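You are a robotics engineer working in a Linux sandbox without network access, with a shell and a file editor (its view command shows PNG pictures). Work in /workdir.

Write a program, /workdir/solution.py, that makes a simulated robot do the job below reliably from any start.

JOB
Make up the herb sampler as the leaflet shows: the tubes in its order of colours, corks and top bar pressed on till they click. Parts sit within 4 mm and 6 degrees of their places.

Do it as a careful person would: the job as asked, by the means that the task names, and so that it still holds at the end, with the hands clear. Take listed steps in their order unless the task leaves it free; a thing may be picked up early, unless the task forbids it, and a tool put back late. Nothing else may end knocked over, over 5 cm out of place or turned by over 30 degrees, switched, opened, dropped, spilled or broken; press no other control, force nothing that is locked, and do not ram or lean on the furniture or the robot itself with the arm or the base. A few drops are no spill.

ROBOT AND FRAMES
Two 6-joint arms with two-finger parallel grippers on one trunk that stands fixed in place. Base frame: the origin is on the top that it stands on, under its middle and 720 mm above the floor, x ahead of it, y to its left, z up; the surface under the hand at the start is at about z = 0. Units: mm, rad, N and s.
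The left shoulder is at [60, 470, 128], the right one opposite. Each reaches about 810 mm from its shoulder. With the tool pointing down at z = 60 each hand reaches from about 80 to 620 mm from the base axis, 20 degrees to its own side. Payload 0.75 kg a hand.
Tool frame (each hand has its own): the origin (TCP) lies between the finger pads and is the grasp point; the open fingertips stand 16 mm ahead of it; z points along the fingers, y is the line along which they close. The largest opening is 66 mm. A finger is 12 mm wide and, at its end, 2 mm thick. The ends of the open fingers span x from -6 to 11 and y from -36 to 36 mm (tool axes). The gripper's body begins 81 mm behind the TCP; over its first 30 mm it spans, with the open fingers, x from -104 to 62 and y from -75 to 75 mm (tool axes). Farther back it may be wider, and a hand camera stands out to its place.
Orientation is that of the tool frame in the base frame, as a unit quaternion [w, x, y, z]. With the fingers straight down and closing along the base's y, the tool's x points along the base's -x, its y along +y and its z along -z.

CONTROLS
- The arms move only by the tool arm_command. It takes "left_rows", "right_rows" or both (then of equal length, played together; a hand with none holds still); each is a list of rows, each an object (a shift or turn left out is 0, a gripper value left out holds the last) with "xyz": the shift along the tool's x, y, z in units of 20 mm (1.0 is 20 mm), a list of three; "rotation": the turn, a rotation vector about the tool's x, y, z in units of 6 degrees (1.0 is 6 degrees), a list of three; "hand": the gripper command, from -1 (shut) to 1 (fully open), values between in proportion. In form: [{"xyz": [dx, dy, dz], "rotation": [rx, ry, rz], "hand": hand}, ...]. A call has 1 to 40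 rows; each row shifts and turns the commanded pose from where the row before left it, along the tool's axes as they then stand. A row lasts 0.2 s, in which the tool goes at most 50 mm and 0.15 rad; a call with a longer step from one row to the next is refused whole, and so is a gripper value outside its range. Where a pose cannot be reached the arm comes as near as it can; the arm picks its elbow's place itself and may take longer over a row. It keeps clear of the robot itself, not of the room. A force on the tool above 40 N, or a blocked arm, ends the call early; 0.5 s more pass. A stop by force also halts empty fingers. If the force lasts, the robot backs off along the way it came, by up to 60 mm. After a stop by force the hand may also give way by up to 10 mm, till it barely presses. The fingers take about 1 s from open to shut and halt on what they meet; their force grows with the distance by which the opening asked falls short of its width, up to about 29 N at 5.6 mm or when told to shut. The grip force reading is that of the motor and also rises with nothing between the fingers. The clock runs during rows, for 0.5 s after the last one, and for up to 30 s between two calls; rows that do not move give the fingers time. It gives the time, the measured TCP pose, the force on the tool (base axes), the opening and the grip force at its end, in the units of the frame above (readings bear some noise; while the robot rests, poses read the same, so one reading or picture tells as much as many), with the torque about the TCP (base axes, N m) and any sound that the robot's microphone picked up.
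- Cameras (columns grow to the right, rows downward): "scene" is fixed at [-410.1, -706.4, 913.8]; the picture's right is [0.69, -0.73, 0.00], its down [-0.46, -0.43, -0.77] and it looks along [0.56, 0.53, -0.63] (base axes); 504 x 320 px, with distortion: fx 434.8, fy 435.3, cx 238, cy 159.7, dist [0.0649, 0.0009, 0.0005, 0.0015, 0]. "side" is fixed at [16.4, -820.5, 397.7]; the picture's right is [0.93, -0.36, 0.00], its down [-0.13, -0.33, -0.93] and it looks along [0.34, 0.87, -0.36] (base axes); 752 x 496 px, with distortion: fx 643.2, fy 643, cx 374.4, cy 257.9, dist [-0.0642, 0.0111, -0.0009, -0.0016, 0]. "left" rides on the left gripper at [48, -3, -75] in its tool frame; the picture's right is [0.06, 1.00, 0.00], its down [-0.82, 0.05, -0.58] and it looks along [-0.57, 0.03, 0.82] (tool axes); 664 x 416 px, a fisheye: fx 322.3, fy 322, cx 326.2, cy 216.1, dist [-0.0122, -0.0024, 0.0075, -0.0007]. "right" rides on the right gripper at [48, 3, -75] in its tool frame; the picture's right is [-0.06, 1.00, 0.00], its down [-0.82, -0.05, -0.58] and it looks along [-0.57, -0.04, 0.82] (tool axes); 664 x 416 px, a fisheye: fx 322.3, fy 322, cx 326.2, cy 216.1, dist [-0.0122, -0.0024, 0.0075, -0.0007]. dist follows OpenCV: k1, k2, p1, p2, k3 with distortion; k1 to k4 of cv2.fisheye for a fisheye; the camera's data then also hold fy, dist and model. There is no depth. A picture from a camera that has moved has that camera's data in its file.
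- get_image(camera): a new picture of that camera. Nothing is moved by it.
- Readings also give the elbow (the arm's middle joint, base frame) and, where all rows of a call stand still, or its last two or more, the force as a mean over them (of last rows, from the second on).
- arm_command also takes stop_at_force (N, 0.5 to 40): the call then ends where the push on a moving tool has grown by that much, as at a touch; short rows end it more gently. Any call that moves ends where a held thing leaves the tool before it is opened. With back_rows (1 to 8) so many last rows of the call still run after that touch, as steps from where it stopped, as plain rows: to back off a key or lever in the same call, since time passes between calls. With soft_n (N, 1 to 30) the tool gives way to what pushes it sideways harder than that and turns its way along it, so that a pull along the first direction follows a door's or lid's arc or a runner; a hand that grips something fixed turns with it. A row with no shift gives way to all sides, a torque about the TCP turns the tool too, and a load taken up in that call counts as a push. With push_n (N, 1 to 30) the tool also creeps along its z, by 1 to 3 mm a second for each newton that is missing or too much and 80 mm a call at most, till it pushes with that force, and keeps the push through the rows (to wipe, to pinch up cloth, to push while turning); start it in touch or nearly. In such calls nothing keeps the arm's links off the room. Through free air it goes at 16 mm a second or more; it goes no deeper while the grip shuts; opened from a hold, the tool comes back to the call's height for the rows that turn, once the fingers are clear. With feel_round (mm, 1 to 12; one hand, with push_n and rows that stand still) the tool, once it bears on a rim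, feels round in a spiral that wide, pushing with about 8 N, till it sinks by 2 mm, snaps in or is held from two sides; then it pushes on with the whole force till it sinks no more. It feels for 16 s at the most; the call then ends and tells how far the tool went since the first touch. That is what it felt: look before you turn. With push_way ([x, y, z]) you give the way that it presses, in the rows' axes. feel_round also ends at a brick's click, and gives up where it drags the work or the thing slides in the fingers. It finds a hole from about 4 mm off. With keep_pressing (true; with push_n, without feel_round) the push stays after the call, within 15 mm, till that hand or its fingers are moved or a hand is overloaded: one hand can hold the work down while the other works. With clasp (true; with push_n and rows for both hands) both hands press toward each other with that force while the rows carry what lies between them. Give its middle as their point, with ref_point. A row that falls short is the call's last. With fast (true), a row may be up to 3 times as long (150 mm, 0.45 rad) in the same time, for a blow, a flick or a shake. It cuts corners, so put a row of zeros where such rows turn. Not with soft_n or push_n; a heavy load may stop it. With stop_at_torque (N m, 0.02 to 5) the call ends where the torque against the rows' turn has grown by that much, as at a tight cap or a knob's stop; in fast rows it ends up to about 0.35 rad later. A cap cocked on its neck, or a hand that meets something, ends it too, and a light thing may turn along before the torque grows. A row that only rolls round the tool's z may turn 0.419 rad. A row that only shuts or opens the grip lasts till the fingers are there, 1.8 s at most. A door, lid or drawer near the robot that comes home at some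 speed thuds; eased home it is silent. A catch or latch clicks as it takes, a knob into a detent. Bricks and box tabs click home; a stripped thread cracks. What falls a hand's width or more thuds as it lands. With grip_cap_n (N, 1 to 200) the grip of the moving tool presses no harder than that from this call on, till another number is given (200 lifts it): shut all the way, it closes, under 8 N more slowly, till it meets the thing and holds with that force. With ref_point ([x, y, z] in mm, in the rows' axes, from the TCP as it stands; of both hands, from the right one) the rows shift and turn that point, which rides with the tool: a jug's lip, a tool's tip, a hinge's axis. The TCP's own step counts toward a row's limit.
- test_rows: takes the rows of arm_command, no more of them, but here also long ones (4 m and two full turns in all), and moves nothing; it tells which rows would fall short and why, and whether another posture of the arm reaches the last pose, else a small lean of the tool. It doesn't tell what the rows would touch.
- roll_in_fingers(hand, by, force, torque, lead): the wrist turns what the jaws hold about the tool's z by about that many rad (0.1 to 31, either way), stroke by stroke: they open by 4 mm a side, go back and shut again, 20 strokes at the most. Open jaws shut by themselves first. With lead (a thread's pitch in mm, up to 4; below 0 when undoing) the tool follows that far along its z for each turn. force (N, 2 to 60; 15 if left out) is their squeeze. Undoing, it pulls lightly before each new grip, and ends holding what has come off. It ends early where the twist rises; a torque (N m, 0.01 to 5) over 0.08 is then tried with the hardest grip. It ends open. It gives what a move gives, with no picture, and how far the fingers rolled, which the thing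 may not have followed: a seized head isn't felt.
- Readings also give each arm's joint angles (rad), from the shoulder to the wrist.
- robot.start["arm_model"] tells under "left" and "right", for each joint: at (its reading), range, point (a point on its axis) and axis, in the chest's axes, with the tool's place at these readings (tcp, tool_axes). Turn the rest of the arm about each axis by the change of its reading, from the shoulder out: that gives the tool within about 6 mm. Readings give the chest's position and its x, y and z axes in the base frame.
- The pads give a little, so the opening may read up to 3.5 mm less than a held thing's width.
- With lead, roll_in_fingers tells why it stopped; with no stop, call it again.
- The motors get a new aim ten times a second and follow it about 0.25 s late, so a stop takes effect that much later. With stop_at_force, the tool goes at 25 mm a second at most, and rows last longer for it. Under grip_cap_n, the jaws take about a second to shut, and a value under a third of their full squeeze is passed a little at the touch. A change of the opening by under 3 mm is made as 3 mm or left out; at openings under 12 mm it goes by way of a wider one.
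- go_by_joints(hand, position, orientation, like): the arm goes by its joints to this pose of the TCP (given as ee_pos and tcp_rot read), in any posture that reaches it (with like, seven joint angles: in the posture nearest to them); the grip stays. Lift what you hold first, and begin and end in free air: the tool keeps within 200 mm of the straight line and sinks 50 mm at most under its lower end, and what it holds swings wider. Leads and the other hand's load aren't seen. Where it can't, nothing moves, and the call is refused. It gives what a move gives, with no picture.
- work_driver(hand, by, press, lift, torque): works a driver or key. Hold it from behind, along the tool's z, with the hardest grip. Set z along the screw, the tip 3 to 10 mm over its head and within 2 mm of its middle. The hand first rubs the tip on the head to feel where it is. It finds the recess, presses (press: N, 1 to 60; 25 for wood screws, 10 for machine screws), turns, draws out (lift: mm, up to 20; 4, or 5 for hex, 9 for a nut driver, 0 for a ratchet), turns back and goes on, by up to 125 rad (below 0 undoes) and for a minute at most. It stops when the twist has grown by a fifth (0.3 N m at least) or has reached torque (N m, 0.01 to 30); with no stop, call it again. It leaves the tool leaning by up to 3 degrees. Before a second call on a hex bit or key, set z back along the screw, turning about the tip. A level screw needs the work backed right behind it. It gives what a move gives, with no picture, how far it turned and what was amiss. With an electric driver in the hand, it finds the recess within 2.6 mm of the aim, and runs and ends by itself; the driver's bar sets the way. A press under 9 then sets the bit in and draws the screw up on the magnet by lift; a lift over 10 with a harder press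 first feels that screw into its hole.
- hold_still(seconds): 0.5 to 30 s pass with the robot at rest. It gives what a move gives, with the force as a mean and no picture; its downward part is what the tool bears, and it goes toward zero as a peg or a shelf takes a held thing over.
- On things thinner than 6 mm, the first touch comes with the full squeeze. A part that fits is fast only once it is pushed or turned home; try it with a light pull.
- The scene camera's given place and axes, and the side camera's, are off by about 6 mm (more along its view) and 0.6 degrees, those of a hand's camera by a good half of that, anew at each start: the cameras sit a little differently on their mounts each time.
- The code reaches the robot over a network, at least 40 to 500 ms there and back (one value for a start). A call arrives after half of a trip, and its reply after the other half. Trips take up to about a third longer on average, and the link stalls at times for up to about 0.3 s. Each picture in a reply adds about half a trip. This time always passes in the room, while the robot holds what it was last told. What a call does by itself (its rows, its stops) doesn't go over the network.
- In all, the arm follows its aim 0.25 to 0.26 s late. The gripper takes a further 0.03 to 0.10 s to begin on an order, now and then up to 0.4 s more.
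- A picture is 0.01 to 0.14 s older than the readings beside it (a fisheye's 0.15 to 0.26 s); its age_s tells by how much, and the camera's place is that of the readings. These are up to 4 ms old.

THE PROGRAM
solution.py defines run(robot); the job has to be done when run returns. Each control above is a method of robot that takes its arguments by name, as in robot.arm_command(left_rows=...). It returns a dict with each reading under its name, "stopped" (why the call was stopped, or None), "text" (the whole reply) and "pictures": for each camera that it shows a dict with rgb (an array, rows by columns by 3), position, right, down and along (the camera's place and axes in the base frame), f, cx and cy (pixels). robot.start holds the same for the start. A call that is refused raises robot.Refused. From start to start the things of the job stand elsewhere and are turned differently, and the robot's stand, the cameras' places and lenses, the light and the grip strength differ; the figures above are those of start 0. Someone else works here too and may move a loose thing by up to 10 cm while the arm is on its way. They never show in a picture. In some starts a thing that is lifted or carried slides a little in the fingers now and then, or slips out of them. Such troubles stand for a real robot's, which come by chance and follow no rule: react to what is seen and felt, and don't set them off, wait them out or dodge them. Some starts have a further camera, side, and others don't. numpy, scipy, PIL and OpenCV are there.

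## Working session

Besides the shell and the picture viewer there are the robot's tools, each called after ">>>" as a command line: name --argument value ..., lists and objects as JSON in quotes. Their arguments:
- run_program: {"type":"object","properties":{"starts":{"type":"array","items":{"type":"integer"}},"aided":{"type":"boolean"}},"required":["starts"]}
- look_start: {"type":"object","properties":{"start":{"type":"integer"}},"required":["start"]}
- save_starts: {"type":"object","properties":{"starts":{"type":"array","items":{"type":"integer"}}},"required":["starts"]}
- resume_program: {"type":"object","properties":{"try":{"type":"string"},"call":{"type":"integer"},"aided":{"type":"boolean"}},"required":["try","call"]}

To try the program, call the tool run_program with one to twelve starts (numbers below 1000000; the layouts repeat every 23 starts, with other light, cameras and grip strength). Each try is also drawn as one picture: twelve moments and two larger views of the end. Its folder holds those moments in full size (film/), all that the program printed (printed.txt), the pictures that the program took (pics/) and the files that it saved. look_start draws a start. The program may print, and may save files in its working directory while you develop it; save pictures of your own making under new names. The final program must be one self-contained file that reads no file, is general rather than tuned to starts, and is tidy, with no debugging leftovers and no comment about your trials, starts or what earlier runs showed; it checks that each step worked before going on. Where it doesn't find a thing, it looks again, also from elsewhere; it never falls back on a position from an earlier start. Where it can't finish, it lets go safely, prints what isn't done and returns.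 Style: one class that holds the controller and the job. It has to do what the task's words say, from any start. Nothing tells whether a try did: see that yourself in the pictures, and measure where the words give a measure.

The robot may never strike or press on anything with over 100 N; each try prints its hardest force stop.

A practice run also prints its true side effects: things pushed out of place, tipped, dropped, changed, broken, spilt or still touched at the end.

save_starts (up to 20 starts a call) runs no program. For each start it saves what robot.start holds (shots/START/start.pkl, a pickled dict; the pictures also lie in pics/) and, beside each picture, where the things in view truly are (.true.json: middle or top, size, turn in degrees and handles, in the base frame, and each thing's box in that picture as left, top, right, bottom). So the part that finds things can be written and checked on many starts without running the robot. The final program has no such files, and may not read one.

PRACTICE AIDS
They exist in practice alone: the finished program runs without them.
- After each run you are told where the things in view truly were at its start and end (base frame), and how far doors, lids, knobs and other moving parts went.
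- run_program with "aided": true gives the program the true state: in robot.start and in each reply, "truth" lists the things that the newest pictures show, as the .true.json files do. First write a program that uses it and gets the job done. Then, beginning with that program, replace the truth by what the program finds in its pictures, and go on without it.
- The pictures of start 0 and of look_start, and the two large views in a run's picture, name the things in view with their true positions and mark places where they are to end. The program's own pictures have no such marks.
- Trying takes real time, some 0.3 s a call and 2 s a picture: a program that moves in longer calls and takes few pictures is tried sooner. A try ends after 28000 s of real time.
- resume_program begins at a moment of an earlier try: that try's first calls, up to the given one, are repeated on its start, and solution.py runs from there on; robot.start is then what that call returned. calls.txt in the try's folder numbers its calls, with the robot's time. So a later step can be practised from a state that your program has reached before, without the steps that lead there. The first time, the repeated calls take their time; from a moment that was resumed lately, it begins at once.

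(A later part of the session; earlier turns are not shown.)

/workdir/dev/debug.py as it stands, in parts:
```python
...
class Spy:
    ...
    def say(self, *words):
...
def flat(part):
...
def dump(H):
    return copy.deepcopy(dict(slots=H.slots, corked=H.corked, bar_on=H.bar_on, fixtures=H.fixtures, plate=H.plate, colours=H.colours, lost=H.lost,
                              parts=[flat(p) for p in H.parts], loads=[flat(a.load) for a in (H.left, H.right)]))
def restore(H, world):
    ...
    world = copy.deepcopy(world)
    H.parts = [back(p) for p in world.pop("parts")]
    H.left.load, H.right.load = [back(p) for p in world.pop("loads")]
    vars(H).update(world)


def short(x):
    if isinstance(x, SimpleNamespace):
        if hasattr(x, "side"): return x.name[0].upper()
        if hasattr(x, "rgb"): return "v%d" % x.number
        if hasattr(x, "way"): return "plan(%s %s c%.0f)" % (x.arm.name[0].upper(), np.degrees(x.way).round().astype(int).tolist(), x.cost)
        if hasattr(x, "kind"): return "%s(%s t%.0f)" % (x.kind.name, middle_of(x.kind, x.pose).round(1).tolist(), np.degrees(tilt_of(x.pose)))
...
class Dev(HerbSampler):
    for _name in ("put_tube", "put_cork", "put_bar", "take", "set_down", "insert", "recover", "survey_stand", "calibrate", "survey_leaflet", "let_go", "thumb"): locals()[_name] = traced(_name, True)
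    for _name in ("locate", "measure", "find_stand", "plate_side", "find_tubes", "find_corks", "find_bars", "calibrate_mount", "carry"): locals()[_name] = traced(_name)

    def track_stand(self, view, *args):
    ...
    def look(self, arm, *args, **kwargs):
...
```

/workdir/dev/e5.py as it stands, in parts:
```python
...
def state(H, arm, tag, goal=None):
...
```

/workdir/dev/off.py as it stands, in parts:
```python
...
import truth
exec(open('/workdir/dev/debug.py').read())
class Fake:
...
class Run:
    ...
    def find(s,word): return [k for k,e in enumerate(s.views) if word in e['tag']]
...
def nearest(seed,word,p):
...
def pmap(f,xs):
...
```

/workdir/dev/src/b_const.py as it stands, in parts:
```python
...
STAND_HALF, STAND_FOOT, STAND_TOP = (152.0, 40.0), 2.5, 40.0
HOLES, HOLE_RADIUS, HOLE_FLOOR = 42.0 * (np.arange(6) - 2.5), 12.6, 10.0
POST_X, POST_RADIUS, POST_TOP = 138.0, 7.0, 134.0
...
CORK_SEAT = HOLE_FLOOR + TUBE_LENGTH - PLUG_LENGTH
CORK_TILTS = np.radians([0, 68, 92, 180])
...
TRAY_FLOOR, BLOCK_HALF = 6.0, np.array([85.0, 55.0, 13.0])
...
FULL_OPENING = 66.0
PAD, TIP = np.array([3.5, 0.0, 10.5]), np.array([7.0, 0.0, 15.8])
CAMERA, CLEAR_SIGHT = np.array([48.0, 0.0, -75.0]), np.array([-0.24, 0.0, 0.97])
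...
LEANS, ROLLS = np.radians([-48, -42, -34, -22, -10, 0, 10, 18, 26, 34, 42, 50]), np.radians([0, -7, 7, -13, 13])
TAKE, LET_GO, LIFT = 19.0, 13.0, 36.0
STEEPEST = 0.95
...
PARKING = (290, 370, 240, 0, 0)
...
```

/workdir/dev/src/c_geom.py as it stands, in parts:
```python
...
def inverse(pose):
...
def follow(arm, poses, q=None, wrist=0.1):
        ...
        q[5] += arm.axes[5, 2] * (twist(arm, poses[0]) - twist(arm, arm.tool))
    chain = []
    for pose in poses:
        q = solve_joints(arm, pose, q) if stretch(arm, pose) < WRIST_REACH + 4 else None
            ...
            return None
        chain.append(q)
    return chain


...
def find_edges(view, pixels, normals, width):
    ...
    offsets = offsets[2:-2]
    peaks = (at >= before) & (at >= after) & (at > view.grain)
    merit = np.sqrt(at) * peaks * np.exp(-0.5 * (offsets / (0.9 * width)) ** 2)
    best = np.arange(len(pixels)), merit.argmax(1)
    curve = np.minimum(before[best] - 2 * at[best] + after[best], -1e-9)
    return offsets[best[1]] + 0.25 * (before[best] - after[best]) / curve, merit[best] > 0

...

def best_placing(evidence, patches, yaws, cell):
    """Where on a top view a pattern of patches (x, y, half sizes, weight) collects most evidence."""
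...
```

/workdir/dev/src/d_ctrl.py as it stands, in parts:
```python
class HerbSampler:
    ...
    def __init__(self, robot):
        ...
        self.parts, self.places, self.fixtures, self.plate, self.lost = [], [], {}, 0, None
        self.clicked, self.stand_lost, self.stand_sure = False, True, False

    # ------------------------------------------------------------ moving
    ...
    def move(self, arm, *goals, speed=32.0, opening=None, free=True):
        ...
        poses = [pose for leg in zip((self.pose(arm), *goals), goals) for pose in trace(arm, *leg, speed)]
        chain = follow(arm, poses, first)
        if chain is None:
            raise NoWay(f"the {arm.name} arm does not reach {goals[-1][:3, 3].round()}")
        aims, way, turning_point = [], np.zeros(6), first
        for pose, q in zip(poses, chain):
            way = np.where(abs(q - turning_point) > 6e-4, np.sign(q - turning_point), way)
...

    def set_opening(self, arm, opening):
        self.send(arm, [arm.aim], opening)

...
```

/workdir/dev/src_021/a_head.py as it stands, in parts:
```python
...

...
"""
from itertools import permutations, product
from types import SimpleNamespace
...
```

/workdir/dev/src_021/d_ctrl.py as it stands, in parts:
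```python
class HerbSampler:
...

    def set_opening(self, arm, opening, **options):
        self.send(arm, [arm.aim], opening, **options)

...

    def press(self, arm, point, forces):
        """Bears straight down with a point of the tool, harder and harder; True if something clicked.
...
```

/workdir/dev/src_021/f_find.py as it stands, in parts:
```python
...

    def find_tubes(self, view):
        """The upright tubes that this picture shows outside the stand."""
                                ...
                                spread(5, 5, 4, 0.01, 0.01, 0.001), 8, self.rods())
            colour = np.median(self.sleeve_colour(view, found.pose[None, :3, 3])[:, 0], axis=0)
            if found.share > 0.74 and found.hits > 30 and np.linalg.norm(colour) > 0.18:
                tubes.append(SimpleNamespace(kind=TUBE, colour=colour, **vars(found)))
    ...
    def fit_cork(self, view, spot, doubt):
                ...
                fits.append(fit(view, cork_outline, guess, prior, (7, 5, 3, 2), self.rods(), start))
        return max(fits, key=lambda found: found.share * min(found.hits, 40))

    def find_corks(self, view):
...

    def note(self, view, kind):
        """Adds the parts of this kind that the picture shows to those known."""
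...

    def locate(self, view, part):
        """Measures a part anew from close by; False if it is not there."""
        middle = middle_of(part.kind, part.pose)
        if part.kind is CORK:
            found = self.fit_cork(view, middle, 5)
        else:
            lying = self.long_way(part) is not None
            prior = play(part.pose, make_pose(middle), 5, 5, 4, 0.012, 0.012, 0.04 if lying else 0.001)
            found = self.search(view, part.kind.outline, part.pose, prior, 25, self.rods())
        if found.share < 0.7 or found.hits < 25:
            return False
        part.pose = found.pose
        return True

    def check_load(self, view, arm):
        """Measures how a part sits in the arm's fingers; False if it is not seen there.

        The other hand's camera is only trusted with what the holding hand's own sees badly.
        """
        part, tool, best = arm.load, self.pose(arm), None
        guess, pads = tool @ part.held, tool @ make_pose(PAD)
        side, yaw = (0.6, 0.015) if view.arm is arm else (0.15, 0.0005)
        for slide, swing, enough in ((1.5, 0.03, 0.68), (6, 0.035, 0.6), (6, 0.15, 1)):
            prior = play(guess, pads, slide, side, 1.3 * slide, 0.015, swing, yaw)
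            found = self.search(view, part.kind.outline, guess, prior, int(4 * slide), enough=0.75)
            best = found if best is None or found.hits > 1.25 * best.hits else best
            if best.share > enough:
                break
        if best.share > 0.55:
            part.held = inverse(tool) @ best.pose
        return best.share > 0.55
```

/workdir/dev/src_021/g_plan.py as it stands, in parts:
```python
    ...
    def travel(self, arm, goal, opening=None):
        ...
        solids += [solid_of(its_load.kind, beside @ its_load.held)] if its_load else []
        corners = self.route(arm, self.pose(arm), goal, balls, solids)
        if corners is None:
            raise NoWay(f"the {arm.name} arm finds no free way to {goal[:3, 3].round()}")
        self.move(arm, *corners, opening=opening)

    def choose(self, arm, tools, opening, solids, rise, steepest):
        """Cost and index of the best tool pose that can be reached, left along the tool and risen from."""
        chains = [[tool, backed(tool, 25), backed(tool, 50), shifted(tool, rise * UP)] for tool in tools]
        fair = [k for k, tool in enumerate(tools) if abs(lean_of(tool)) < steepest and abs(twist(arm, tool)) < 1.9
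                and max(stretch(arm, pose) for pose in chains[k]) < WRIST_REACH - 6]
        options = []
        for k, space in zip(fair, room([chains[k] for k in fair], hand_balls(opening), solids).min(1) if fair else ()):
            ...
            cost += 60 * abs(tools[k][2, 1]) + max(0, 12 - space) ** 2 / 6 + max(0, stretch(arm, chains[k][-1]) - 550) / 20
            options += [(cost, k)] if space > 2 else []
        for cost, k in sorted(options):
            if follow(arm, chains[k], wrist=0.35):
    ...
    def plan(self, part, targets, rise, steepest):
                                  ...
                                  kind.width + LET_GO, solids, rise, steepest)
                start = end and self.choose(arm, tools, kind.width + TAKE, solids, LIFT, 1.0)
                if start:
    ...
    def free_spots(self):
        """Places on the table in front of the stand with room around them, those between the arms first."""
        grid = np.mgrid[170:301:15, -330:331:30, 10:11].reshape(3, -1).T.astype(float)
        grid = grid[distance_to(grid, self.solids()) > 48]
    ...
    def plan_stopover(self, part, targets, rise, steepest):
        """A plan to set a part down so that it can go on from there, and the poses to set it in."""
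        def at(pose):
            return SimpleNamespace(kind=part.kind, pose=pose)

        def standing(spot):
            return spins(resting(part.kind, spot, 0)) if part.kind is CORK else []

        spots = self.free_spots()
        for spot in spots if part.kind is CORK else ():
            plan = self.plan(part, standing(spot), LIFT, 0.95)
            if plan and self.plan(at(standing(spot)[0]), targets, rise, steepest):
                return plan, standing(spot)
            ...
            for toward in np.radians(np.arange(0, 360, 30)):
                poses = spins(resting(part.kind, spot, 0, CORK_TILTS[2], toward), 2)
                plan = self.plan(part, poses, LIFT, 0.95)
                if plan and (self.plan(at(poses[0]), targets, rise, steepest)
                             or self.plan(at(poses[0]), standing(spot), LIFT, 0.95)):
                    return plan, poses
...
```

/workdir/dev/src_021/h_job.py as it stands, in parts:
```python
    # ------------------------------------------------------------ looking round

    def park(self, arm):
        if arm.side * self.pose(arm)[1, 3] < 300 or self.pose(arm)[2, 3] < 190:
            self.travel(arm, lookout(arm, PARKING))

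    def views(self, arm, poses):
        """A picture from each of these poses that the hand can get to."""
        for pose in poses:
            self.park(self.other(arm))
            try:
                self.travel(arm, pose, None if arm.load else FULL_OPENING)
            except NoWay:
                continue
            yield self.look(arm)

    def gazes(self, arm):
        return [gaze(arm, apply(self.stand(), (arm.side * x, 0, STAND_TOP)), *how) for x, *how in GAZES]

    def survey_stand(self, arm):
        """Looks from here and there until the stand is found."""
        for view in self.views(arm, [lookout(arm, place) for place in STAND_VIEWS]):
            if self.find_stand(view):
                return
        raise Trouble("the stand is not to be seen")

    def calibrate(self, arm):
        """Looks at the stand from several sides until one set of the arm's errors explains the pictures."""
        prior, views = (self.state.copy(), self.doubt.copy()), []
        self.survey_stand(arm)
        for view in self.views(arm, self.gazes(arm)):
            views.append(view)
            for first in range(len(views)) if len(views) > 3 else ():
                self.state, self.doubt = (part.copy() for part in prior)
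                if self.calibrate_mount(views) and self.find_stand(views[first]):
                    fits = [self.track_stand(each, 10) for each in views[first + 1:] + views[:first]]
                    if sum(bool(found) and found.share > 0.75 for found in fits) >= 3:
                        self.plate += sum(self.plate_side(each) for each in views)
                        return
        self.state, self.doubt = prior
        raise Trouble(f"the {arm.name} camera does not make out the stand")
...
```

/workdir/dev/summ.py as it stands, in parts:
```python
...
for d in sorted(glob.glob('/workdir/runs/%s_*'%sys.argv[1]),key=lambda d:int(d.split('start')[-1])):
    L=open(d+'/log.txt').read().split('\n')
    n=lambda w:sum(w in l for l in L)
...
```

```bash
cd /workdir/dev; cat > ed.py <<'E'
def edit(p,*pairs):
    s=open(p).read()
    for a,b in pairs:
        assert s.count(a)==1,(p,a,s.count(a))
        s=s.replace(a,b)
    open(p,'w').write(s)
def between(p,a,b,new):
    s=open(p).read();i=s.index(a);j=s.index(b,i) if b else len(s);open(p,'w').write(s[:i]+new+s[j:])
E
python3 - <<'E'
from ed import *
edit('src/a_head.py',("from itertools import permutations, product","from itertools import chain, product"))
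s=open('src/c_geom.py').read()
s=s.replace("    chain = []\n","    angles = []\n").replace("        chain.append(q)\n    return chain\n","        angles.append(q)\n    return angles\n");open('src/c_geom.py','w').write(s)
edit('src/d_ctrl.py',("        chain = follow(arm, poses, first)\n        if chain is None:","        angles = follow(arm, poses, first)\n        if angles is None:"),("zip(poses, chain)","zip(poses, angles)"),
("        self.clicked, self.stand_lost, self.stand_sure = False, True, False\n","        self.clicked, self.stand_lost, self.stand_sure, self.recent, self.setbacks = False, True, False, None, 0\n"))

between('src/f_find.py','    def locate(','    def check_load','''    def locate(self, view, part):
        """Measures a part anew from close by; False if it is not there."""
        kind, middle = part.kind, middle_of(part.kind, part.pose)
        # A hand that leans far looks along the table and cannot tell near from far.
        slide = 2.5 if lean_of(view.tool) > 0.5 else 5
        tip, yaw = (0.012, 0.001) if self.long_way(part) is None else (0.012, 0.04) if kind is BAR else (0.04, slide / 35)
        prior = play(part.pose, make_pose(middle), slide, slide, 0.8 * slide, tip, tip, yaw)
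        found = self.search(view, kind.outline, part.pose, prior, 30, self.rods())
        if kind is CORK and found.share < 0.85 and slide > 3:
            found = max(found, self.fit_cork(view, middle, slide), key=merit)
        if found.share < 0.7 or found.hits < 25:
            return False
        part.pose = found.pose
        return True

    def measure(self, view, place):
        """The pose of the part that the picture shows in a place of the stand, or None."""
        kind, seat, view.free = place.kind, self.stand() @ place.seat, view.clear
        for scale in (1, 3):
            prior = spread(*scale * np.array([1.5, 1.5, 3, 0.03, 0.03 if kind is CORK else 0.015, 0.005]))
            found = self.search(view, kind.outline, seat, prior, 15, enough=0.75)
            if found.share > (0.55 if scale == 1 else 0.75) and found.hits > 20:
                if kind is not TUBE or self.belongs(self.tube_colour(view, found.pose)) is place:
                    return found.pose
        return None

    def belongs(self, colour):
        """The place for a tube of this colour; None for a colour that is too faint."""
        places = [place for place in self.places if place.kind is TUBE and np.linalg.norm(colour) > 0.18]
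        return min(places, key=lambda place: hue_gap(colour, place.colour), default=None)

''')
edit('src/f_find.py',
("        return max(fits, key=lambda found: found.share * min(found.hits, 40))\n","        return max(fits, key=merit)\n"),
("""            colour = np.median(self.sleeve_colour(view, found.pose[None, :3, 3])[:, 0], axis=0)
""","""            colour = self.tube_colour(view, found.pose)
"""),
('''    def find_tubes(self, view):''','''    def tube_colour(self, view, pose):
        colours = self.sleeve_colour(view, pose[None, :3, 3], pose[:3, 2])[:, 0]
        return np.median(colours[colours.any(1)], axis=0) if colours.any() else np.zeros(2)

    def find_tubes(self, view):'''))
edit('src/c_geom.py',('''def best_placing(''','''def merit(found):
    return found.share * min(found.hits, 40)


def best_placing('''),
("""    merit = np.sqrt(at) * peaks * np.exp(-0.5 * (offsets / (0.9 * width)) ** 2)
    best = np.arange(len(pixels)), merit.argmax(1)
""","""    score = np.sqrt(at) * ridges * np.exp(-0.5 * (offsets / (0.9 * width)) ** 2)
    best = np.arange(len(pixels)), score.argmax(1)
"""),("    peaks = (at >= before)","    ridges = (at >= before)"),("merit[best] > 0","score[best] > 0"))

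edit('src/g_plan.py',
("""        corners = self.route(arm, self.pose(arm), goal, balls, solids)
        if corners is None:
            raise NoWay(f"the {arm.name} arm finds no free way to {goal[:3, 3].round()}")
        self.move(arm, *corners, opening=opening)
""","""        here, aside = self.pose(arm), shifted(lookout(arm, PARKING), 20 * UP)
        for stops in ([goal], [aside, goal]):
            if room(stops, balls, solids).min() > 1 and follow(arm, [goal]):
                legs = [self.route(arm, *leg, balls, solids) for leg in zip([here, aside], stops)]
                if all(legs):
                    return self.move(arm, *chain(*legs), opening=opening)
        raise NoWay(f"the {arm.name} arm finds no free way to {goal[:3, 3].round()}")
"""),
("""        \"\"\"Cost and index of the best tool pose that can be reached, left along the tool and risen from.\"\"\"
        chains =""","""        \"\"\"Cost and index of the best tool pose that can be reached, left along the tool and risen from.

        After setbacks, chance has a say, so that the same thing is not tried again and again.
        \"\"\"
        chains ="""),
("            options += [(cost, k)] if space > 2 else []\n","            options += [(cost + self.random.uniform(0, 2 * self.setbacks), k)] if space > 2 else []\n"),
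("kind.width + TAKE, solids, LIFT, 1.0)","kind.width + TAKE, solids, LIFT, STEEPEST)"),
("np.mgrid[170:301:15,","np.mgrid[170:246:15,"),
("""        spots = self.free_spots()
        for spot in spots if part.kind is CORK else ():
            plan = self.plan(part, standing(spot), LIFT, 0.95)
""","""        spots = self.free_spots()
        for spot in spots:
            plan = self.plan(part, standing(spot), LIFT, STEEPEST)
"""),
("return spins(resting(part.kind, spot, 0)) if part.kind is CORK else []","return spins(resting(CORK, spot, 0))"),
("            return SimpleNamespace(kind=part.kind, pose=pose)","            return SimpleNamespace(kind=CORK, pose=pose)"),
("resting(part.kind, spot, 0, CORK_TILTS[2], toward), 2)\n                plan = self.plan(part, poses, LIFT, 0.95)","resting(CORK, spot, 0, CORK_TILTS[2], toward), 2)\n                plan = self.plan(part, poses, LIFT, STEEPEST)"),
("standing(spot), LIFT, 0.95)):","standing(spot), LIFT, STEEPEST)):"),
("A plan to set a part down so","A plan to set a cork down so"))
open('src/h_job.py','w').write('''    # ------------------------------------------------------------ looking round

    def park(self, arm):
        if arm.side * self.pose(arm)[1, 3] < 300 or self.pose(arm)[2, 3] < 190:
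            self.travel(arm, lookout(arm, PARKING))

    def views(self, arm, poses):
        """A picture from each of these poses that the hand can get to."""
        for pose in poses:
            self.park(self.other(arm))
            try:
                self.travel(arm, pose, None if arm.load else FULL_OPENING)
            except NoWay:
                continue
            yield self.look(arm)

    def gazes(self, arm, point=None):
        """Poses that look at the stand, or at one point of it, from many sides."""
        return [gaze(arm, apply(self.stand(), (arm.side * x, 0, STAND_TOP) if point is None else point), *how)
                for x, *how in GAZES]

    def survey_stand(self):
        """Looks from here and there until the stand is found."""
        for arm in sorted((self.left, self.right), key=lambda arm: bool(arm.load)):
            places = [lookout(arm, place) for place in STAND_VIEWS]
            for view in self.views(arm, places + (self.gazes(arm) if self.places else [])):
                if self.find_stand(view):
                    self.stand_lost, self.stand_sure = False, True
                    return
        raise Trouble("the stand is not to be seen")

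    def calibrate(self, arm):
        """Looks at the stand from several sides until one set of the arm's errors explains the pictures."""
        prior, views = (self.state.copy(), self.doubt.copy()), []
        for view in self.views(arm, self.gazes(arm)):
            views.append(view)
            for first in range(len(views)) if len(views) > 3 else ():
                if self.calibrate_mount(views) and self.find_stand(views[first]):
                    fits = [self.track_stand(each, 10) for each in views[first + 1:] + views[:first]]
                    if sum(bool(found) and found.share > 0.75 for found in fits) >= 3:
                        self.plate += sum(self.plate_side(each) for each in views)
                        return
                self.state, self.doubt = (part.copy() for part in prior)
        self.stand_lost = True
        raise Trouble(f"the {arm.name} camera does not make out the stand")

    def survey(self, kind, enough):
        """Looks for parts of a kind, first where one was lost, until there are enough."""
        first = self.right if kind is CORK else self.left
        lookouts = [(arm, lookout(arm, place)) for arm, place in product((first, self.other(first)), TABLE_VIEWS)]
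        if self.lost is not None:
            lookouts.sort(key=lambda pair: np.linalg.norm(apply(pair[1], CAMERA + 320 * CLEAR_SIGHT)[:2] - self.lost[:2]))
        for arm, pose in lookouts:
            for view in self.views(arm, [] if enough() else [pose]):
                self.note(view, kind)
        self.lost = None

    def survey_plate(self):
        """Learns which side of the stand is its front."""
        for arm in (self.left, self.right):
            for view in self.views(arm, (pose for pose in self.gazes(arm) if abs(self.plate) < 3)):
                self.plate += self.plate_side(view) if self.track_stand(view) else 0
        if not self.plate:
            raise Trouble("the stand's label plate is not to be seen")

    def survey_leaflet(self):
        """Finds the tubes, reads their order, and lists the places to fill in the order of the steps."""
        self.survey(TUBE, lambda: len(self.loose(TUBE)) >= 6)
        tubes = sorted(self.loose(TUBE), key=lambda tube: -tube.share)[:6]
        if len(tubes) < 6:
            raise Trouble(f"only {len(tubes)} tubes are to be seen")
        self.note_block(tubes)
        for view in chain(*(self.views(arm, [lookout(arm, place) for place in LEAFLET_VIEWS]) for arm in (self.left, self.right))):
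            self.note(view, BAR)
            order = self.read_leaflet(view, tubes)
            if order:
                break
        else:
            raise Trouble("the leaflet cannot be read")
        holes = HOLES if self.plate < 0 else HOLES[::-1]
        row = [make_place(TUBE, f"tube {k + 1}", holes[k], HOLE_FLOOR, order[k].colour) for k in range(6)]
        self.places = [place for step in (row[:3], row[3:]) for place in sorted(step, key=lambda place: place.seat[0, 3])]
        self.places += [make_place(CORK, f"cork {list(holes).index(x) + 1}", x, CORK_SEAT) for x in HOLES[[2, 1, 0, 3, 4, 5]]]
        self.places.append(make_place(BAR, "top bar", 0, POST_TOP))

    def all_found(self, kind):
        return len(self.loose(kind)) >= sum(place.kind is kind and not place.filled for place in self.places)

    def observe(self, arm):
        """Measures the stand and the held part in one picture."""
        view, before = self.look(arm), self.stand()
        if not (self.track_stand(view) or self.find_stand(view) or self.stand_sure):
            self.stand_lost = True
            raise Trouble("the stand is not where it was")
        if np.linalg.norm(gap(self.stand(), before) * [1, 1, 1, 150, 150, 150]) > 12:
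            raise Trouble("the stand has moved")
        if arm.load:
            self.check_load(view, arm)
        return view

    def inspect(self, place):
        """Looks at a place from up to four sides; the pose of its part there, or None if it is empty."""
        point, misses = middle_of(place.kind, place.seat), 0
        arms = sorted((self.left, self.right), key=lambda arm: np.linalg.norm(self.pose(arm)[:3, 3] - apply(self.stand(), point)))
        for view in chain([self.look(arms[0])], *(self.views(arm, self.gazes(arm, point)) for arm in arms)):
            tracked, pose = self.track_stand(view), self.measure(view, place)
            misses += bool(tracked)
            if pose is not None or misses == 4:
                return pose
        self.stand_lost = True
        raise Trouble(f"the place of {place.name} is not to be seen")

    # ------------------------------------------------------------ handling

    def confirm(self, view, part):
        """Measures a part from close by; False if it is gone, or so changed that a new plan is needed."""
        before, axis = part.pose, 0 if part.kind is BAR else 2
        if not self.locate(view, part):
            self.forget(part)
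            self.note(view, part.kind)
            self.lost, self.setbacks = before[:3, 3], self.setbacks + 1
            return False
        return (np.linalg.norm(middle_of(part.kind, part.pose) - middle_of(part.kind, before)) < 10
                and np.linalg.norm((part.pose - before)[:3, axis]) < 0.2)

    def take(self, part, plan):
        """Picks a part up; False if a close look shows that the plan no longer suits."""
        arm, kind, (facing, lean, roll) = plan.arm, part.kind, plan.way
        middle, along, self.recent = middle_of(kind, part.pose), self.long_way(part), part
        if lean > 0.5:
            ahead = heading(middle - arm.points[1])
            above = [gaze(arm, middle, arm.side * np.degrees(way), 10, distance)
                     for distance, way in product((160, 220), (facing, (facing + ahead) / 2, ahead))]
            view = next(self.views(arm, above), None)
            if view and not self.confirm(view, part):
                return False
        self.park(self.other(arm))
        self.travel(arm, backed(self.grip(part, *plan.way)[0], 50), kind.width + TAKE)
        if not self.confirm(self.look(arm), part):
            return False
        tool, held = self.grip(part, facing + (0 if along is None else wrapped(self.long_way(part) - along)), lean, roll)
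        self.move(arm, backed(tool, 30), tool, speed=14)
        self.settle(arm, PAD, tool, 1.5)
        part.held = shifted(held, apply(inverse(self.pose(arm)), tool[:3, 3]) * (1, 0, 1))
        self.set_opening(arm, 0)
        part.width = self.opening(arm)
        if abs(part.width - kind.width) > 3.5:
            self.set_opening(arm, kind.width + TAKE)
            self.move(arm, backed(tool, 50), speed=14, free=False)
            raise Trouble(f"the fingers missed the {kind.name}")
        self.forget(part)
        arm.load = part
        self.move(arm, shifted(tool, LIFT * UP), speed=10, free=False)
        return True

    def carry(self, arm, targets, rise, steepest):
        """Brings the held part to `rise` over the best of the target poses, and tells which that is."""
        tools, opening = [target @ inverse(arm.load.held) for target in targets], arm.load.kind.width + LET_GO
        self.park(self.other(arm))
        left = list(range(len(tools)))
        for _ in range(6):
            choice = self.choose(arm, [tools[k] for k in left], opening, self.solids(), rise, steepest)
            if choice is None:
                break
            index = left.pop(choice[1])
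            try:
                self.travel(arm, shifted(tools[index], rise * UP))
                return index
            except NoWay:
                continue
        raise NoWay(f"the {arm.load.kind.name} cannot be brought to its place")

    def release(self, arm):
        self.move(arm, self.pose(arm), free=False)
        self.set_opening(arm, self.opening(arm) + LET_GO)
        arm.load = None

    def withdraw(self, arm):
        self.move(arm, backed(self.pose(arm), 50), speed=12, free=False)

    def set_down(self, arm, poses):
        """Sets the held part on the table, in one of these poses."""
        part = arm.load
        pose = poses[self.carry(arm, poses, LIFT, STEEPEST)]
        self.check_load(self.look(arm), arm)
        self.move(arm, shifted(pose, 7 * UP) @ inverse(part.held), speed=12)
        self.lower(arm, 24)
        self.release(arm)
        part.pose = pose
        self.parts.append(part)
        self.withdraw(arm)

    def put_aside(self, arm):
        """Gets rid of the held part: a cork goes to a free spot, the others go back where they were."""
        part, self.setbacks = arm.load, self.setbacks + 1
        poses = spins(part.pose, part.kind.turns)
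        if part.kind is CORK:
            rests = [(tilt, toward) for tilt in CORK_TILTS[[0, 2]] for toward in np.radians(np.arange(0, 360, 20))]
            poses = [pose for spot in self.free_spots()[:6] for rest in rests for pose in spins(resting(CORK, spot, 0, *rest), 2)]
        self.set_down(arm, poses)

    def candidates(self, place):
        """The loose parts that would do for a place, the handiest first."""
        parts = [part for part in self.loose(place.kind) if place.kind is not TUBE or self.belongs(part.colour) is place]
        return sorted(parts, key=lambda part: (part is not self.recent, tilt_of(part.pose) > 0.5, -part.pose[1, 3]))

    def fetch(self, place, targets):
        """Takes up a part for a place, or gets one a step nearer to that."""
        kind = place.kind
        self.survey(kind, lambda: self.candidates(place) and (self.lost is None or self.all_found(kind)))
        for part in self.candidates(place):
            plan, stopover = self.plan(part, targets, kind.rise, kind.steepest), None
            if plan is None and kind is CORK:
                plan, stopover = self.plan_stopover(part, targets, kind.rise, kind.steepest)
            if plan is None:
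                continue
            # Once it is held, the top bar hides the stand from the hand that places it.
            for view in self.views(plan.arm, plan.stops[1:] if kind is BAR else ()):
                self.track_stand(view)
            if self.take(part, plan) and stopover:
                self.set_down(plan.arm, stopover)
            return
        self.forget(*self.candidates(place))
        raise Trouble(f"no {kind.name} is to be had")

    def bring(self, place):
        """Brings a part over its place; returns the arm, and the part's pose to be in the stand's frame."""
        kind, seats = place.kind, spins(place.seat, place.kind.turns)
        for _ in range(14):
            targets = [self.stand() @ seat for seat in seats]
            arm = self.left if self.left.load else self.right
            if not arm.load:
                self.fetch(place, targets)
                continue
            try:
                return arm, seats[self.carry(arm, targets, kind.rise, kind.steepest)]
            except NoWay:
                self.put_aside(arm)
        raise Trouble(f"no {kind.name} can be brought to its place")

    def over(self, arm, seat, height):
        """The tool pose that holds the load so high over its seat in the stand."""
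        return self.stand() @ shifted(seat, height * UP) @ inverse(arm.load.held)

    def height_over(self, arm, seat):
        return (self.pose(arm) @ arm.load.held)[2, 3] - seat[2, 3]

    def watch(self, arm):
        """The other hand measures the held top bar and the stand from the side."""
        watcher = self.other(arm)
        for x, y, z, facing, lean in BAR_VIEWS:
            axes = tool_axes(self.state[26] - np.pi / 2 + watcher.side * np.radians(facing), np.radians(lean))
            goal = make_pose(apply(self.stand(), (watcher.side * x, y, z)), axes)
            try:
                if np.linalg.norm(gap(goal, self.pose(watcher))) > 8:
                    self.travel(watcher, goal, FULL_OPENING)
            except NoWay:
                continue
            if self.check_load(self.observe(watcher), arm):
                return

    def line_up(self, arm, seat, height):
        """Measures stand and load close together, and holds the load so high over its seat."""
        if arm.load.kind is BAR:
            self.check_load(self.look(arm), arm)
            self.move(arm, self.over(arm, seat, height), speed=8)
            self.watch(arm)
        else:
            self.observe(arm)
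            self.move(arm, self.over(arm, seat, height), speed=8)
            self.observe(arm)

    def enter(self, arm, mouth):
        """Lets the held part sink in at a mouth, with a twist wherever it sticks; True if it went in."""
        kind, foot, goal = arm.load.kind, arm.load.held[:3, 3], -5
        self.settle(arm, foot, self.over(arm, mouth, 4), 0.6)
        for _ in range(6):
            self.ease(arm, foot, self.over(arm, mouth, goal))
            if self.height_over(arm, mouth) > max(goal + 2, -8):
                self.wring(arm, foot, kind.wring)
            height = self.height_over(arm, mouth)
            if height < -8:
                return True
            goal = height - 2 if height > -2.5 else max(height - 6, -11.5)
        return kind is CORK and height < -4.5

    def insert(self, arm, seat):
        """Puts the held part into its place, as far as it goes without force."""
        kind = arm.load.kind
        for offset in ((0, 0), (0, 0), (1.5, 0), (-1.5, 0), (0, 1.5), (0, -1.5)):
            self.line_up(arm, seat, kind.depth + 8)
            mouth = shifted(seat, (*offset, kind.depth))
            if self.enter(arm, mouth):
                if kind is TUBE:
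                    self.move(arm, self.over(arm, seat, -5), speed=5, free=False)
                if self.height_over(arm, seat) < 8:
                    return
            self.move(arm, self.over(arm, mouth, 14), speed=8, free=False)
        if kind is CORK:
            self.put_aside(arm)
        raise Trouble(f"the {kind.name} does not go in")

    def thumb(self, place, proud):
        """Presses with shut fingertips on a part that stands so proud of its seat, until it clicks."""
        spot = apply(place.seat, (2 * place.kind.half[2] + proud) * UP)
        top, options = apply(self.stand(), spot), []
        for arm in (self.left, self.right):
            ahead = heading(top - arm.points[1])
            tools = [make_pose(top + 14 * UP - axes @ TIP, axes) for axes in
                     (tool_axes(ahead + twisted, lean) for twisted, lean in product((0, -0.4, 0.4), LEANS[5:10]))]
            choice = self.choose(arm, tools, 0, self.solids(), 10, 0.62)
            if choice:
                options.append((choice[0] + np.linalg.norm(self.pose(arm)[:3, 3] - top) / 80, arm, tools[choice[1]]))
        if not options:
            raise NoWay(f"no hand can press on {place.name}")
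        _, arm, tool = min(options, key=lambda option: option[0])
        self.park(self.other(arm))
        self.travel(arm, tool, 0)
        self.observe(arm)
        tool, floor = shifted(tool, apply(self.stand(), spot) - top), top[2] - proud - 4
        self.settle(arm, TIP, shifted(tool, -6 * UP), 1.2)
        self.ease(arm, TIP, shifted(tool, -15 * UP))
        self.press(arm, TIP, floor)
        if not self.clicked and apply(self.pose(arm), TIP)[2] < floor:
            place.filled, self.lost = False, top
        self.move(arm, backed(tool, 10), speed=8, free=False)

    # ------------------------------------------------------------ the job

    def put(self, place):
        """Gets a part into a place and checks it. After a mishap this carries on from where things stand."""
        kind = place.kind
        if not place.filled and self.lost is not None and np.linalg.norm((self.lost - apply(self.stand(), place.seat[:3, 3]))[:2]) < 25:
            place.filled = self.inspect(place) is not None
        if not place.filled:
            arm, seat = self.bring(place)
            self.insert(arm, seat)
            self.release(arm)
            place.filled = True
            self.withdraw(arm)
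        pose, seat = self.inspect(place), self.stand() @ place.seat
        if pose is None:
            place.filled, self.lost = False, seat[:3, 3]
            raise Trouble(f"{place.name} is not in its place")
        if tilt_of(pose) > 0.25 or np.linalg.norm(apply(pose - seat, kind.balls[:, :3]), axis=1).max() > 8.5:
            place.filled, self.recent = False, SimpleNamespace(kind=kind, pose=pose, colour=place.colour)
            self.parts.append(self.recent)
            raise Trouble(f"{place.name} sits askew")
        if kind is not TUBE and not self.clicked:
            self.thumb(place, max(0, (pose - seat)[2, 3] - 1))
            if not self.clicked:
                raise Trouble(f"{place.name} does not click")
        place.done, self.lost = True, None

    def recover(self):
        """Takes the arms in hand, as after a stop, and looks for the stand if that is needed."""
        self.anchor(self.left)
        self.anchor(self.right)
        if self.stand_lost:
            self.survey_stand()

    def persist(self, step, *arguments):
        """Does a step, and tries again when it goes wrong."""
        self.clicked, self.stand_sure, self.setbacks = False, False, 0
        for attempt in range(8):
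            try:
                if attempt:
                    self.recover()
                return step(*arguments)
            except Trouble as trouble:
                last, self.setbacks = trouble, self.setbacks + 1
        raise last

    def clear_away(self):
        """Sets down what the hands still hold and takes them out of the way."""
        for arm in (self.left, self.right):
            if arm.load:
                self.put_aside(arm)
            self.park(arm)

    def run(self):
        try:
            self.persist(self.recover)
            self.persist(self.calibrate, self.left)
            self.persist(self.calibrate, self.right)
            self.persist(self.survey_plate)
            self.persist(self.survey_leaflet)
            for kind in (BAR, CORK):
                self.persist(self.survey, kind, lambda: self.all_found(kind))
            for place in self.places:
                self.persist(self.put, place)
        except Trouble as trouble:
            missing = ", ".join(place.name for place in self.places if not place.done) or "the whole sampler"
            print(f"Stopped, because {trouble}. Not done: {missing}.")
        try:
            self.persist(self.clear_away)
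        except Trouble as trouble:
            print(f"The hands are not clear, because {trouble}.")
''')
edit('src/f_find.py',('''    def note(self, view, kind):''','''    def note_block(self, tubes):
        """The tubes stand in a block, along its length."""
        feet = np.array([tube.pose[:2, 3] for tube in tubes])
        yaw = heading(np.linalg.svd(feet - feet.mean(0))[2][0])
        self.fixtures["block"] = level_pose(*feet.mean(0), BLOCK_HALF[2], yaw), BLOCK_HALF, 0.0

    def note(self, view, kind):'''))

edit('debug.py',
("slots=H.slots, corked=H.corked, bar_on=H.bar_on, fixtures=H.fixtures, plate=H.plate, colours=H.colours, lost=H.lost,","places=[flat(p) for p in H.places], fixtures=H.fixtures, plate=H.plate, lost=H.lost, stand_lost=H.stand_lost,"),
("""    H.parts = [back(p) for p in world.pop("parts")]
""","""    H.parts = [back(p) for p in world.pop("parts")]
    if "slots" in world:
        colours = world["colours"] or [None] * 6
        H.places = [make_place(TUBE, "t", x, HOLE_FLOOR, c) for x, c in zip(HOLES, colours[::-1] if world["plate"] > 0 else colours)] + [make_place(CORK, "c", x, CORK_SEAT) for x in HOLES] + [make_place(BAR, "b", 0, POST_TOP)]
        for p, f in zip(H.places, world["slots"] + world["corked"] + [world["bar_on"]]): p.filled = p.done = f
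        world["stand_lost"] = False
    else: H.places = [back(p) for p in world.pop("places")]
"""),
("""        if hasattr(x, "way"):""","""        if hasattr(x, "seat"): return x.name
        if hasattr(x, "way"):"""),
('''("put_tube", "put_cork", "put_bar", "take", "set_down", "insert", "recover", "survey_stand", "calibrate", "survey_leaflet", "let_go", "thumb")''','''("put", "take", "set_down", "put_aside", "insert", "recover", "survey_stand", "calibrate", "survey_leaflet", "inspect", "thumb")'''),
('''("locate", "measure", "find_stand",''','''("locate", "find_stand",'''),
('''    def press(self, arm, point, forces):''','''    def measure(self, view, place):
        pose = super().measure(view, place)
        self.say("    measure", short(view), place.name, None if pose is None else short(gap(pose, self.stand() @ place.seat)))
        return pose

    def press(self, arm, point, forces):'''),
("""    def set_opening(self, arm, opening, **options):
        super().set_opening(arm, opening, **options)""","""    def set_opening(self, arm, opening):
        super().set_opening(arm, opening)"""))
E
./build.sh none.py && cat > t51.py <<'E'
"""locate on the take views of run 021"""
from off import *
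def one(d):
    R=Run(d);H=R.H;out=[];L=open(d+'/log.txt').read()
    import re
    for k in R.find('take'):
        m=re.search(r'locate v%d (\w+).*-> (\w+)'%R.views[k]['number'],L)
        if not m or m.group(1)!='cork': continue
        v=R.view(k);aim=apply(v.tool,PAD+50*UP)
        part=min(H.loose(CORK),key=lambda p:np.linalg.norm(middle_of(CORK,p.pose)-aim));b=short(part)
        ok=H.locate(v,part);t,e=nearest(R.seed,'cork',middle_of(CORK,part.pose))
        if not ok or m.group(2)=='False' or 3<np.linalg.norm(e)<12 or (np.linalg.norm(e)<12 and abs(t['tilt']-np.degrees(tilt_of(part.pose)))>8): out.append('%d v%d lean%d old %s new %s %s -> %s err %s'%(R.seed,v.number,np.degrees(lean_of(v.tool)),m.group(2)[0],str(ok)[0],b[5:-1],short(part)[5:-1] if ok else '',(e.round().astype(int).tolist(),t['tilt']) if np.linalg.norm(e)<15 else ''))
    return out
print('\n'.join(sum(pmap(one,sorted(glob.glob('/workdir/runs/021_*'))),[])))
E
time python3 t51.py
```

```text
0 v205 lean10 old T new T [283.3, -254.0, 12.6] t0 -> [283.2, -254.1, 15.5] t0 err ([-7, -2, -3], 0)
0 v237 lean10 old T new T [278.5, -310.7, 14.6] t0 -> [278.7, -309.9, 16.0] t0 err ([-7, -2, -2], 0)
0 v269 lean9 old T new T [360.2, -327.7, 13.7] t0 -> [359.2, -325.9, 16.1] t0 err ([-8, -3, -2], 0)
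0 v302 lean18 old T new T [328.1, -388.0, 14.6] t1 -> [328.0, -386.1, 16.5] t1 err ([-9, -3, -2], 0)
0 v333 lean17 old T new T [380.5, -392.2, 11.3] t0 -> [379.2, -388.9, 16.0] t0 err ([-9, -3, -2], 0)
0 v364 lean-41 old T new T [406.3, -273.0, 11.8] t92 -> [406.4, -270.4, 14.3] t94 err ([-7, -2, 1], 93)
1 v211 lean26 old T new T [362.3, -139.8, 11.6] t0 -> [362.9, -142.0, 16.4] t0 err ([3, 3, -2], 0)
1 v244 lean18 old T new T [370.2, -196.0, 13.0] t1 -> [370.7, -197.1, 16.4] t1 err ([3, 3, -2], 0)
1 v336 lean10 old T new T [309.6, -196.7, 13.5] t0 -> [310.7, -197.4, 16.5] t0 err ([3, 3, -1], 0)
1 v371 lean9 old F new F [370.3, -253.2, 14.0] t0 ->  err ([2, 3, -4], 0)
1 v374 lean10 old T new T [319.1, -270.2, 13.3] t0 -> [319.3, -270.3, 16.0] t0 err ([2, 3, -2], 0)
1 v392 lean9 old F new T [215.0, -30.0, 11.4] t0 -> [220.6, -33.9, 9.5] t0 err 
1 v396 lean25 old T new T [326.5, -104.6, 11.5] t69 -> [328.6, -103.3, 11.4] t70 err ([3, 4, -2], 70)
1 v432 lean10 old F new F [215.0, -30.0, 11.4] t0 ->  err 
1 v440 lean10 old F new F [222.2, -14.8, 17.6] t1 ->  err 
1 v522 lean10 old F new T [207.4, 21.5, 9.7] t92 -> [210.5, 19.0, 13.9] t94 err 
10 v235 lean9 old T new T [392.6, -256.0, 11.5] t0 -> [391.0, -256.0, 15.4] t0 err ([2, 1, -3], 0)
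10 v272 lean9 old T new T [313.4, -259.5, 13.3] t0 -> [313.1, -259.2, 15.7] t0 err ([2, 1, -2], 0)
10 v307 lean18 old T new T [273.7, -319.1, 7.8] t0 -> [273.3, -318.4, 9.3] t0 err ([2, 1, -3], 0)
10 v341 lean25 old T new T [339.1, -344.2, 11.2] t1 -> [337.1, -342.2, 15.5] t1 err ([1, 2, -3], 0)
11 v192 lean18 old T new T [369.2, -148.4, 13.3] t0 -> [365.6, -149.4, 17.2] t0 err ([-2, -5, -1], 0)
11 v247 lean18 old T new T [307.1, -149.4, 16.3] t1 -> [307.0, -149.3, 17.5] t1 err ([-1, -5, -1], 0)
11 v296 lean10 old T new T [306.9, -205.1, 15.2] t1 -> [306.7, -205.2, 17.2] t0 err ([-1, -5, -1], 0)
11 v327 lean26 old T new T [363.4, -214.4, 14.2] t0 -> [363.1, -214.7, 17.6] t1 err ([-1, -6, 0], 0)
11 v359 lean9 old T new T [366.6, -262.0, 14.4] t0 -> [367.0, -261.3, 16.8] t1 err ([-1, -5, -1], 0)
11 v376 lean10 old F new T [200.0, -30.0, 11.4] t0 -> [200.0, -25.0, 9.1] t0 err 
11 v380 lean49 old T new T [307.7, -302.7, 13.3] t69 -> [309.8, -302.1, 13.5] t70 err ([-1, -5, 1], 68)
11 v397 lean10 old F new T [200.0, -30.0, 11.4] t0 -> [201.1, -22.8, 33.3] t0 err 
11 v411 lean10 old F new T [203.3, -33.7, 16.0] t1 -> [202.2, -23.1, 32.0] t1 err 
12 v194 lean9 old T new T [381.1, -170.4, 11.8] t0 -> [380.0, -170.2, 15.5] t0 err ([0, 3, -2], 0)
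12 v229 lean9 old T new T [368.1, -249.0, 15.3] t0 -> [368.8, -247.7, 15.8] t0 err ([1, 2, -2], 0)
12 v259 lean10 old T new T [320.2, -258.3, 16.4] t1 -> [320.9, -256.7, 15.8] t1 err ([1, 2, -2], 0)
12 v290 lean18 old T new T [308.2, -305.1, 17.4] t1 -> [309.1, -304.1, 15.9] t0 err ([1, 2, -2], 0)
12 v324 lean49 old F new T [266.6, -176.9, 14.6] t92 -> [267.7, -173.1, 12.9] t95 err ([2, 3, 0], 93)
12 v382 lean49 old T new T [268.1, -176.6, 15.3] t93 -> [268.2, -173.2, 12.8] t96 err ([2, 3, 0], 93)
12 v385 lean49 old F new T [276.0, -174.3, 9.0] t68 -> [275.4, -174.0, 9.2] t70 err ([9, 2, -4], 93)
12 v391 lean9 old T new T [268.4, -173.8, 19.6] t91 -> [267.9, -173.6, 12.1] t93 err ([2, 2, -1], 93)
12 v394 lean49 old F new T [267.9, -173.6, 12.1] t93 -> [268.0, -173.1, 12.6] t95 err ([2, 3, 0], 93)
12 v400 lean49 old T new T [268.4, -175.2, 15.3] t92 -> [267.5, -173.3, 12.9] t96 err ([2, 3, 0], 93)
12 v403 lean49 old F new T [275.3, -171.9, 8.9] t68 -> [274.7, -173.0, 9.0] t68 err ([9, 3, -4], 93)
12 v409 lean49 old F new T [269.0, -175.2, 14.9] t93 -> [267.7, -173.0, 13.2] t96 err ([2, 3, 0], 93)
12 v418 lean49 old T new T [267.5, -173.1, 14.6] t93 -> [268.0, -172.8, 13.0] t95 err ([2, 3, 0], 93)
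12 v421 lean49 old F new T [276.3, -172.3, 9.1] t69 -> [275.1, -171.7, 9.5] t70 err ([9, 4, -4], 93)
12 v439 lean49 old T new T [267.6, -174.7, 15.0] t93 -> [267.8, -173.1, 12.8] t95 err ([2, 3, 0], 93)
12 v442 lean49 old F new T [275.4, -174.5, 9.0] t68 -> [270.4, -173.5, 10.7] t70 err ([4, 3, -2], 93)
12 v451 lean49 old T new T [267.4, -173.4, 16.1] t92 -> [267.3, -173.2, 13.2] t95 err ([1, 3, 0], 93)
13 v205 lean9 old T new T [316.6, -230.2, 12.7] t0 -> [317.2, -230.2, 15.7] t0 err ([-5, 1, -2], 0)
13 v236 lean9 old T new T [362.8, -243.1, 13.2] t0 -> [362.7, -242.4, 15.2] t0 err ([-5, 2, -3], 0)
13 v268 lean10 old T new T [362.9, -299.5, 14.0] t0 -> [362.6, -298.3, 15.4] t0 err ([-5, 2, -3], 0)
13 v300 lean18 old T new T [263.8, -343.4, 9.8] t1 -> [263.9, -341.4, 9.1] t1 err ([-5, 2, -3], 0)
13 v331 lean18 old T new T [363.5, -355.9, 14.1] t1 -> [362.9, -354.0, 15.2] t0 err ([-5, 2, -3], 0)
13 v369 lean49 old T new T [314.2, -399.0, 10.2] t72 -> [313.4, -396.4, 13.3] t71 err ([-6, 3, 0], 68)
2 v251 lean10 old F new F [373.5, -198.8, 14.2] t0 ->  err ([-1, 1, -4], 0)
2 v318 lean49 old F new T [327.7, -308.1, 13.6] t92 -> [328.5, -305.5, 13.4] t96 err ([-2, 3, 0], 93)
2 v377 lean49 old F new T [327.2, -300.6, 10.6] t69 -> [327.9, -307.3, 11.9] t70 err ([-2, 1, -1], 93)
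2 v383 lean49 old F new T [327.9, -307.3, 12.0] t92 -> [328.3, -305.3, 13.4] t96 err ([-2, 3, 0], 93)
2 v389 lean49 old T new T [327.7, -307.1, 12.6] t92 -> [328.4, -305.5, 13.4] t96 err ([-2, 2, 0], 93)
2 v405 lean10 old F new T [215.0, -90.0, 11.4] t0 -> [211.5, -86.4, 8.8] t0 err 
4 v399 lean9 old F new T [290.0, -90.0, 11.4] t0 -> [289.1, -86.5, 10.0] t0 err 
5 v191 lean18 old T new T [329.4, -236.4, 16.8] t1 -> [328.0, -235.5, 16.2] t1 err ([2, 2, -2], 0)
5 v222 lean10 old T new T [374.9, -257.1, 18.2] t1 -> [374.9, -256.5, 16.3] t1 err ([3, 2, -2], 0)
5 v272 lean9 old T new T [369.6, -142.5, 10.1] t92 -> [369.5, -140.9, 11.1] t93 err ([2, 4, -2], 93)
5 v337 lean9 old T new T [429.1, -192.6, 11.0] t92 -> [429.4, -190.9, 11.6] t93 err ([3, 4, -2], 93)
5 v353 lean-41 old F new T [275.0, -210.0, 13.8] t92 -> [278.2, -206.9, 12.5] t94 err 
5 v356 lean-41 old F new T [275.0, -300.0, 13.8] t92 -> [276.9, -297.5, 12.9] t94 err 
5 v359 lean49 old F new T [383.4, -347.2, 12.2] t67 -> [383.0, -346.5, 11.4] t67 err ([4, 3, -2], 69)
5 v365 lean50 old T new T [383.6, -347.0, 13.4] t70 -> [383.0, -345.3, 11.5] t70 err ([4, 4, -1], 69)
5 v419 lean-41 old F new T [279.2, -210.6, 16.6] t92 -> [278.2, -207.1, 12.4] t94 err 
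6 v188 lean17 old T new T [402.0, -165.2, 13.1] t1 -> [402.7, -160.0, 7.8] t0 err ([-1, 10, -4], 0)
6 v218 lean10 old T new T [314.1, -245.2, 11.8] t0 -> [311.8, -245.4, 14.8] t0 err ([1, 7, -3], 0)
6 v252 lean10 old T new T [389.5, -328.9, 8.7] t1 -> [389.6, -327.4, 8.2] t1 err ([4, 9, -4], 0)
6 v286 lean41 old T new T [312.3, -145.9, 12.0] t68 -> [309.9, -145.5, 13.3] t68 err ([-3, 6, 0], 69)
6 v321 lean-47 old F new T [420.0, -257.6, 13.9] t68 -> [421.1, -255.0, 10.4] t73 err ([0, 9, -3], 69)
6 v325 lean49 old T new T [342.8, -350.8, 13.7] t68 -> [343.0, -350.9, 11.4] t69 err ([2, 6, -2], 67)
7 v194 lean9 old T new T [364.4, -245.9, 13.2] t0 -> [362.7, -243.5, 14.4] t0 err ([-5, 1, -4], 0)
7 v230 lean9 old T new T [365.5, -292.7, 12.8] t0 -> [364.5, -290.4, 14.3] t0 err ([-5, 1, -4], 0)
7 v264 lean9 old T new T [304.3, -301.5, 14.0] t1 -> [303.8, -299.6, 14.8] t1 err ([-4, 0, -3], 0)
7 v297 lean10 old T new T [359.9, -348.0, 14.7] t0 -> [360.0, -345.6, 14.6] t0 err ([-4, 0, -3], 0)
7 v330 lean17 old T new T [267.9, -381.3, 10.1] t0 -> [268.3, -379.7, 8.9] t2 err ([-4, 0, -3], 0)
7 v363 lean34 old T new T [310.9, -208.7, 14.6] t67 -> [311.3, -204.1, 11.3] t66 err ([-4, 1, -2], 67)
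7 v378 lean-41 old F new T [275.0, -270.0, 13.8] t92 -> [280.8, -265.8, 18.0] t94 err 
8 v189 lean17 old T new T [287.0, -140.0, 12.7] t0 -> [287.2, -145.2, 16.5] t0 err ([2, 2, -1], 0)
8 v376 lean49 old F new F [380.8, -310.6, 14.9] t70 ->  err ([3, 3, 2], 69)
8 v382 lean49 old F new F [380.3, -310.3, 13.6] t70 ->  err ([2, 4, 1], 69)
8 v388 lean49 old F new T [380.0, -310.1, 13.5] t70 -> [379.5, -310.0, 15.4] t71 err ([2, 4, 2], 69)
8 v394 lean49 old T new T [380.1, -310.5, 13.7] t70 -> [379.7, -310.1, 15.5] t70 err ([2, 4, 3], 69)
real	0m14.339s
user	0m24.343s
sys	0m0.403s
```

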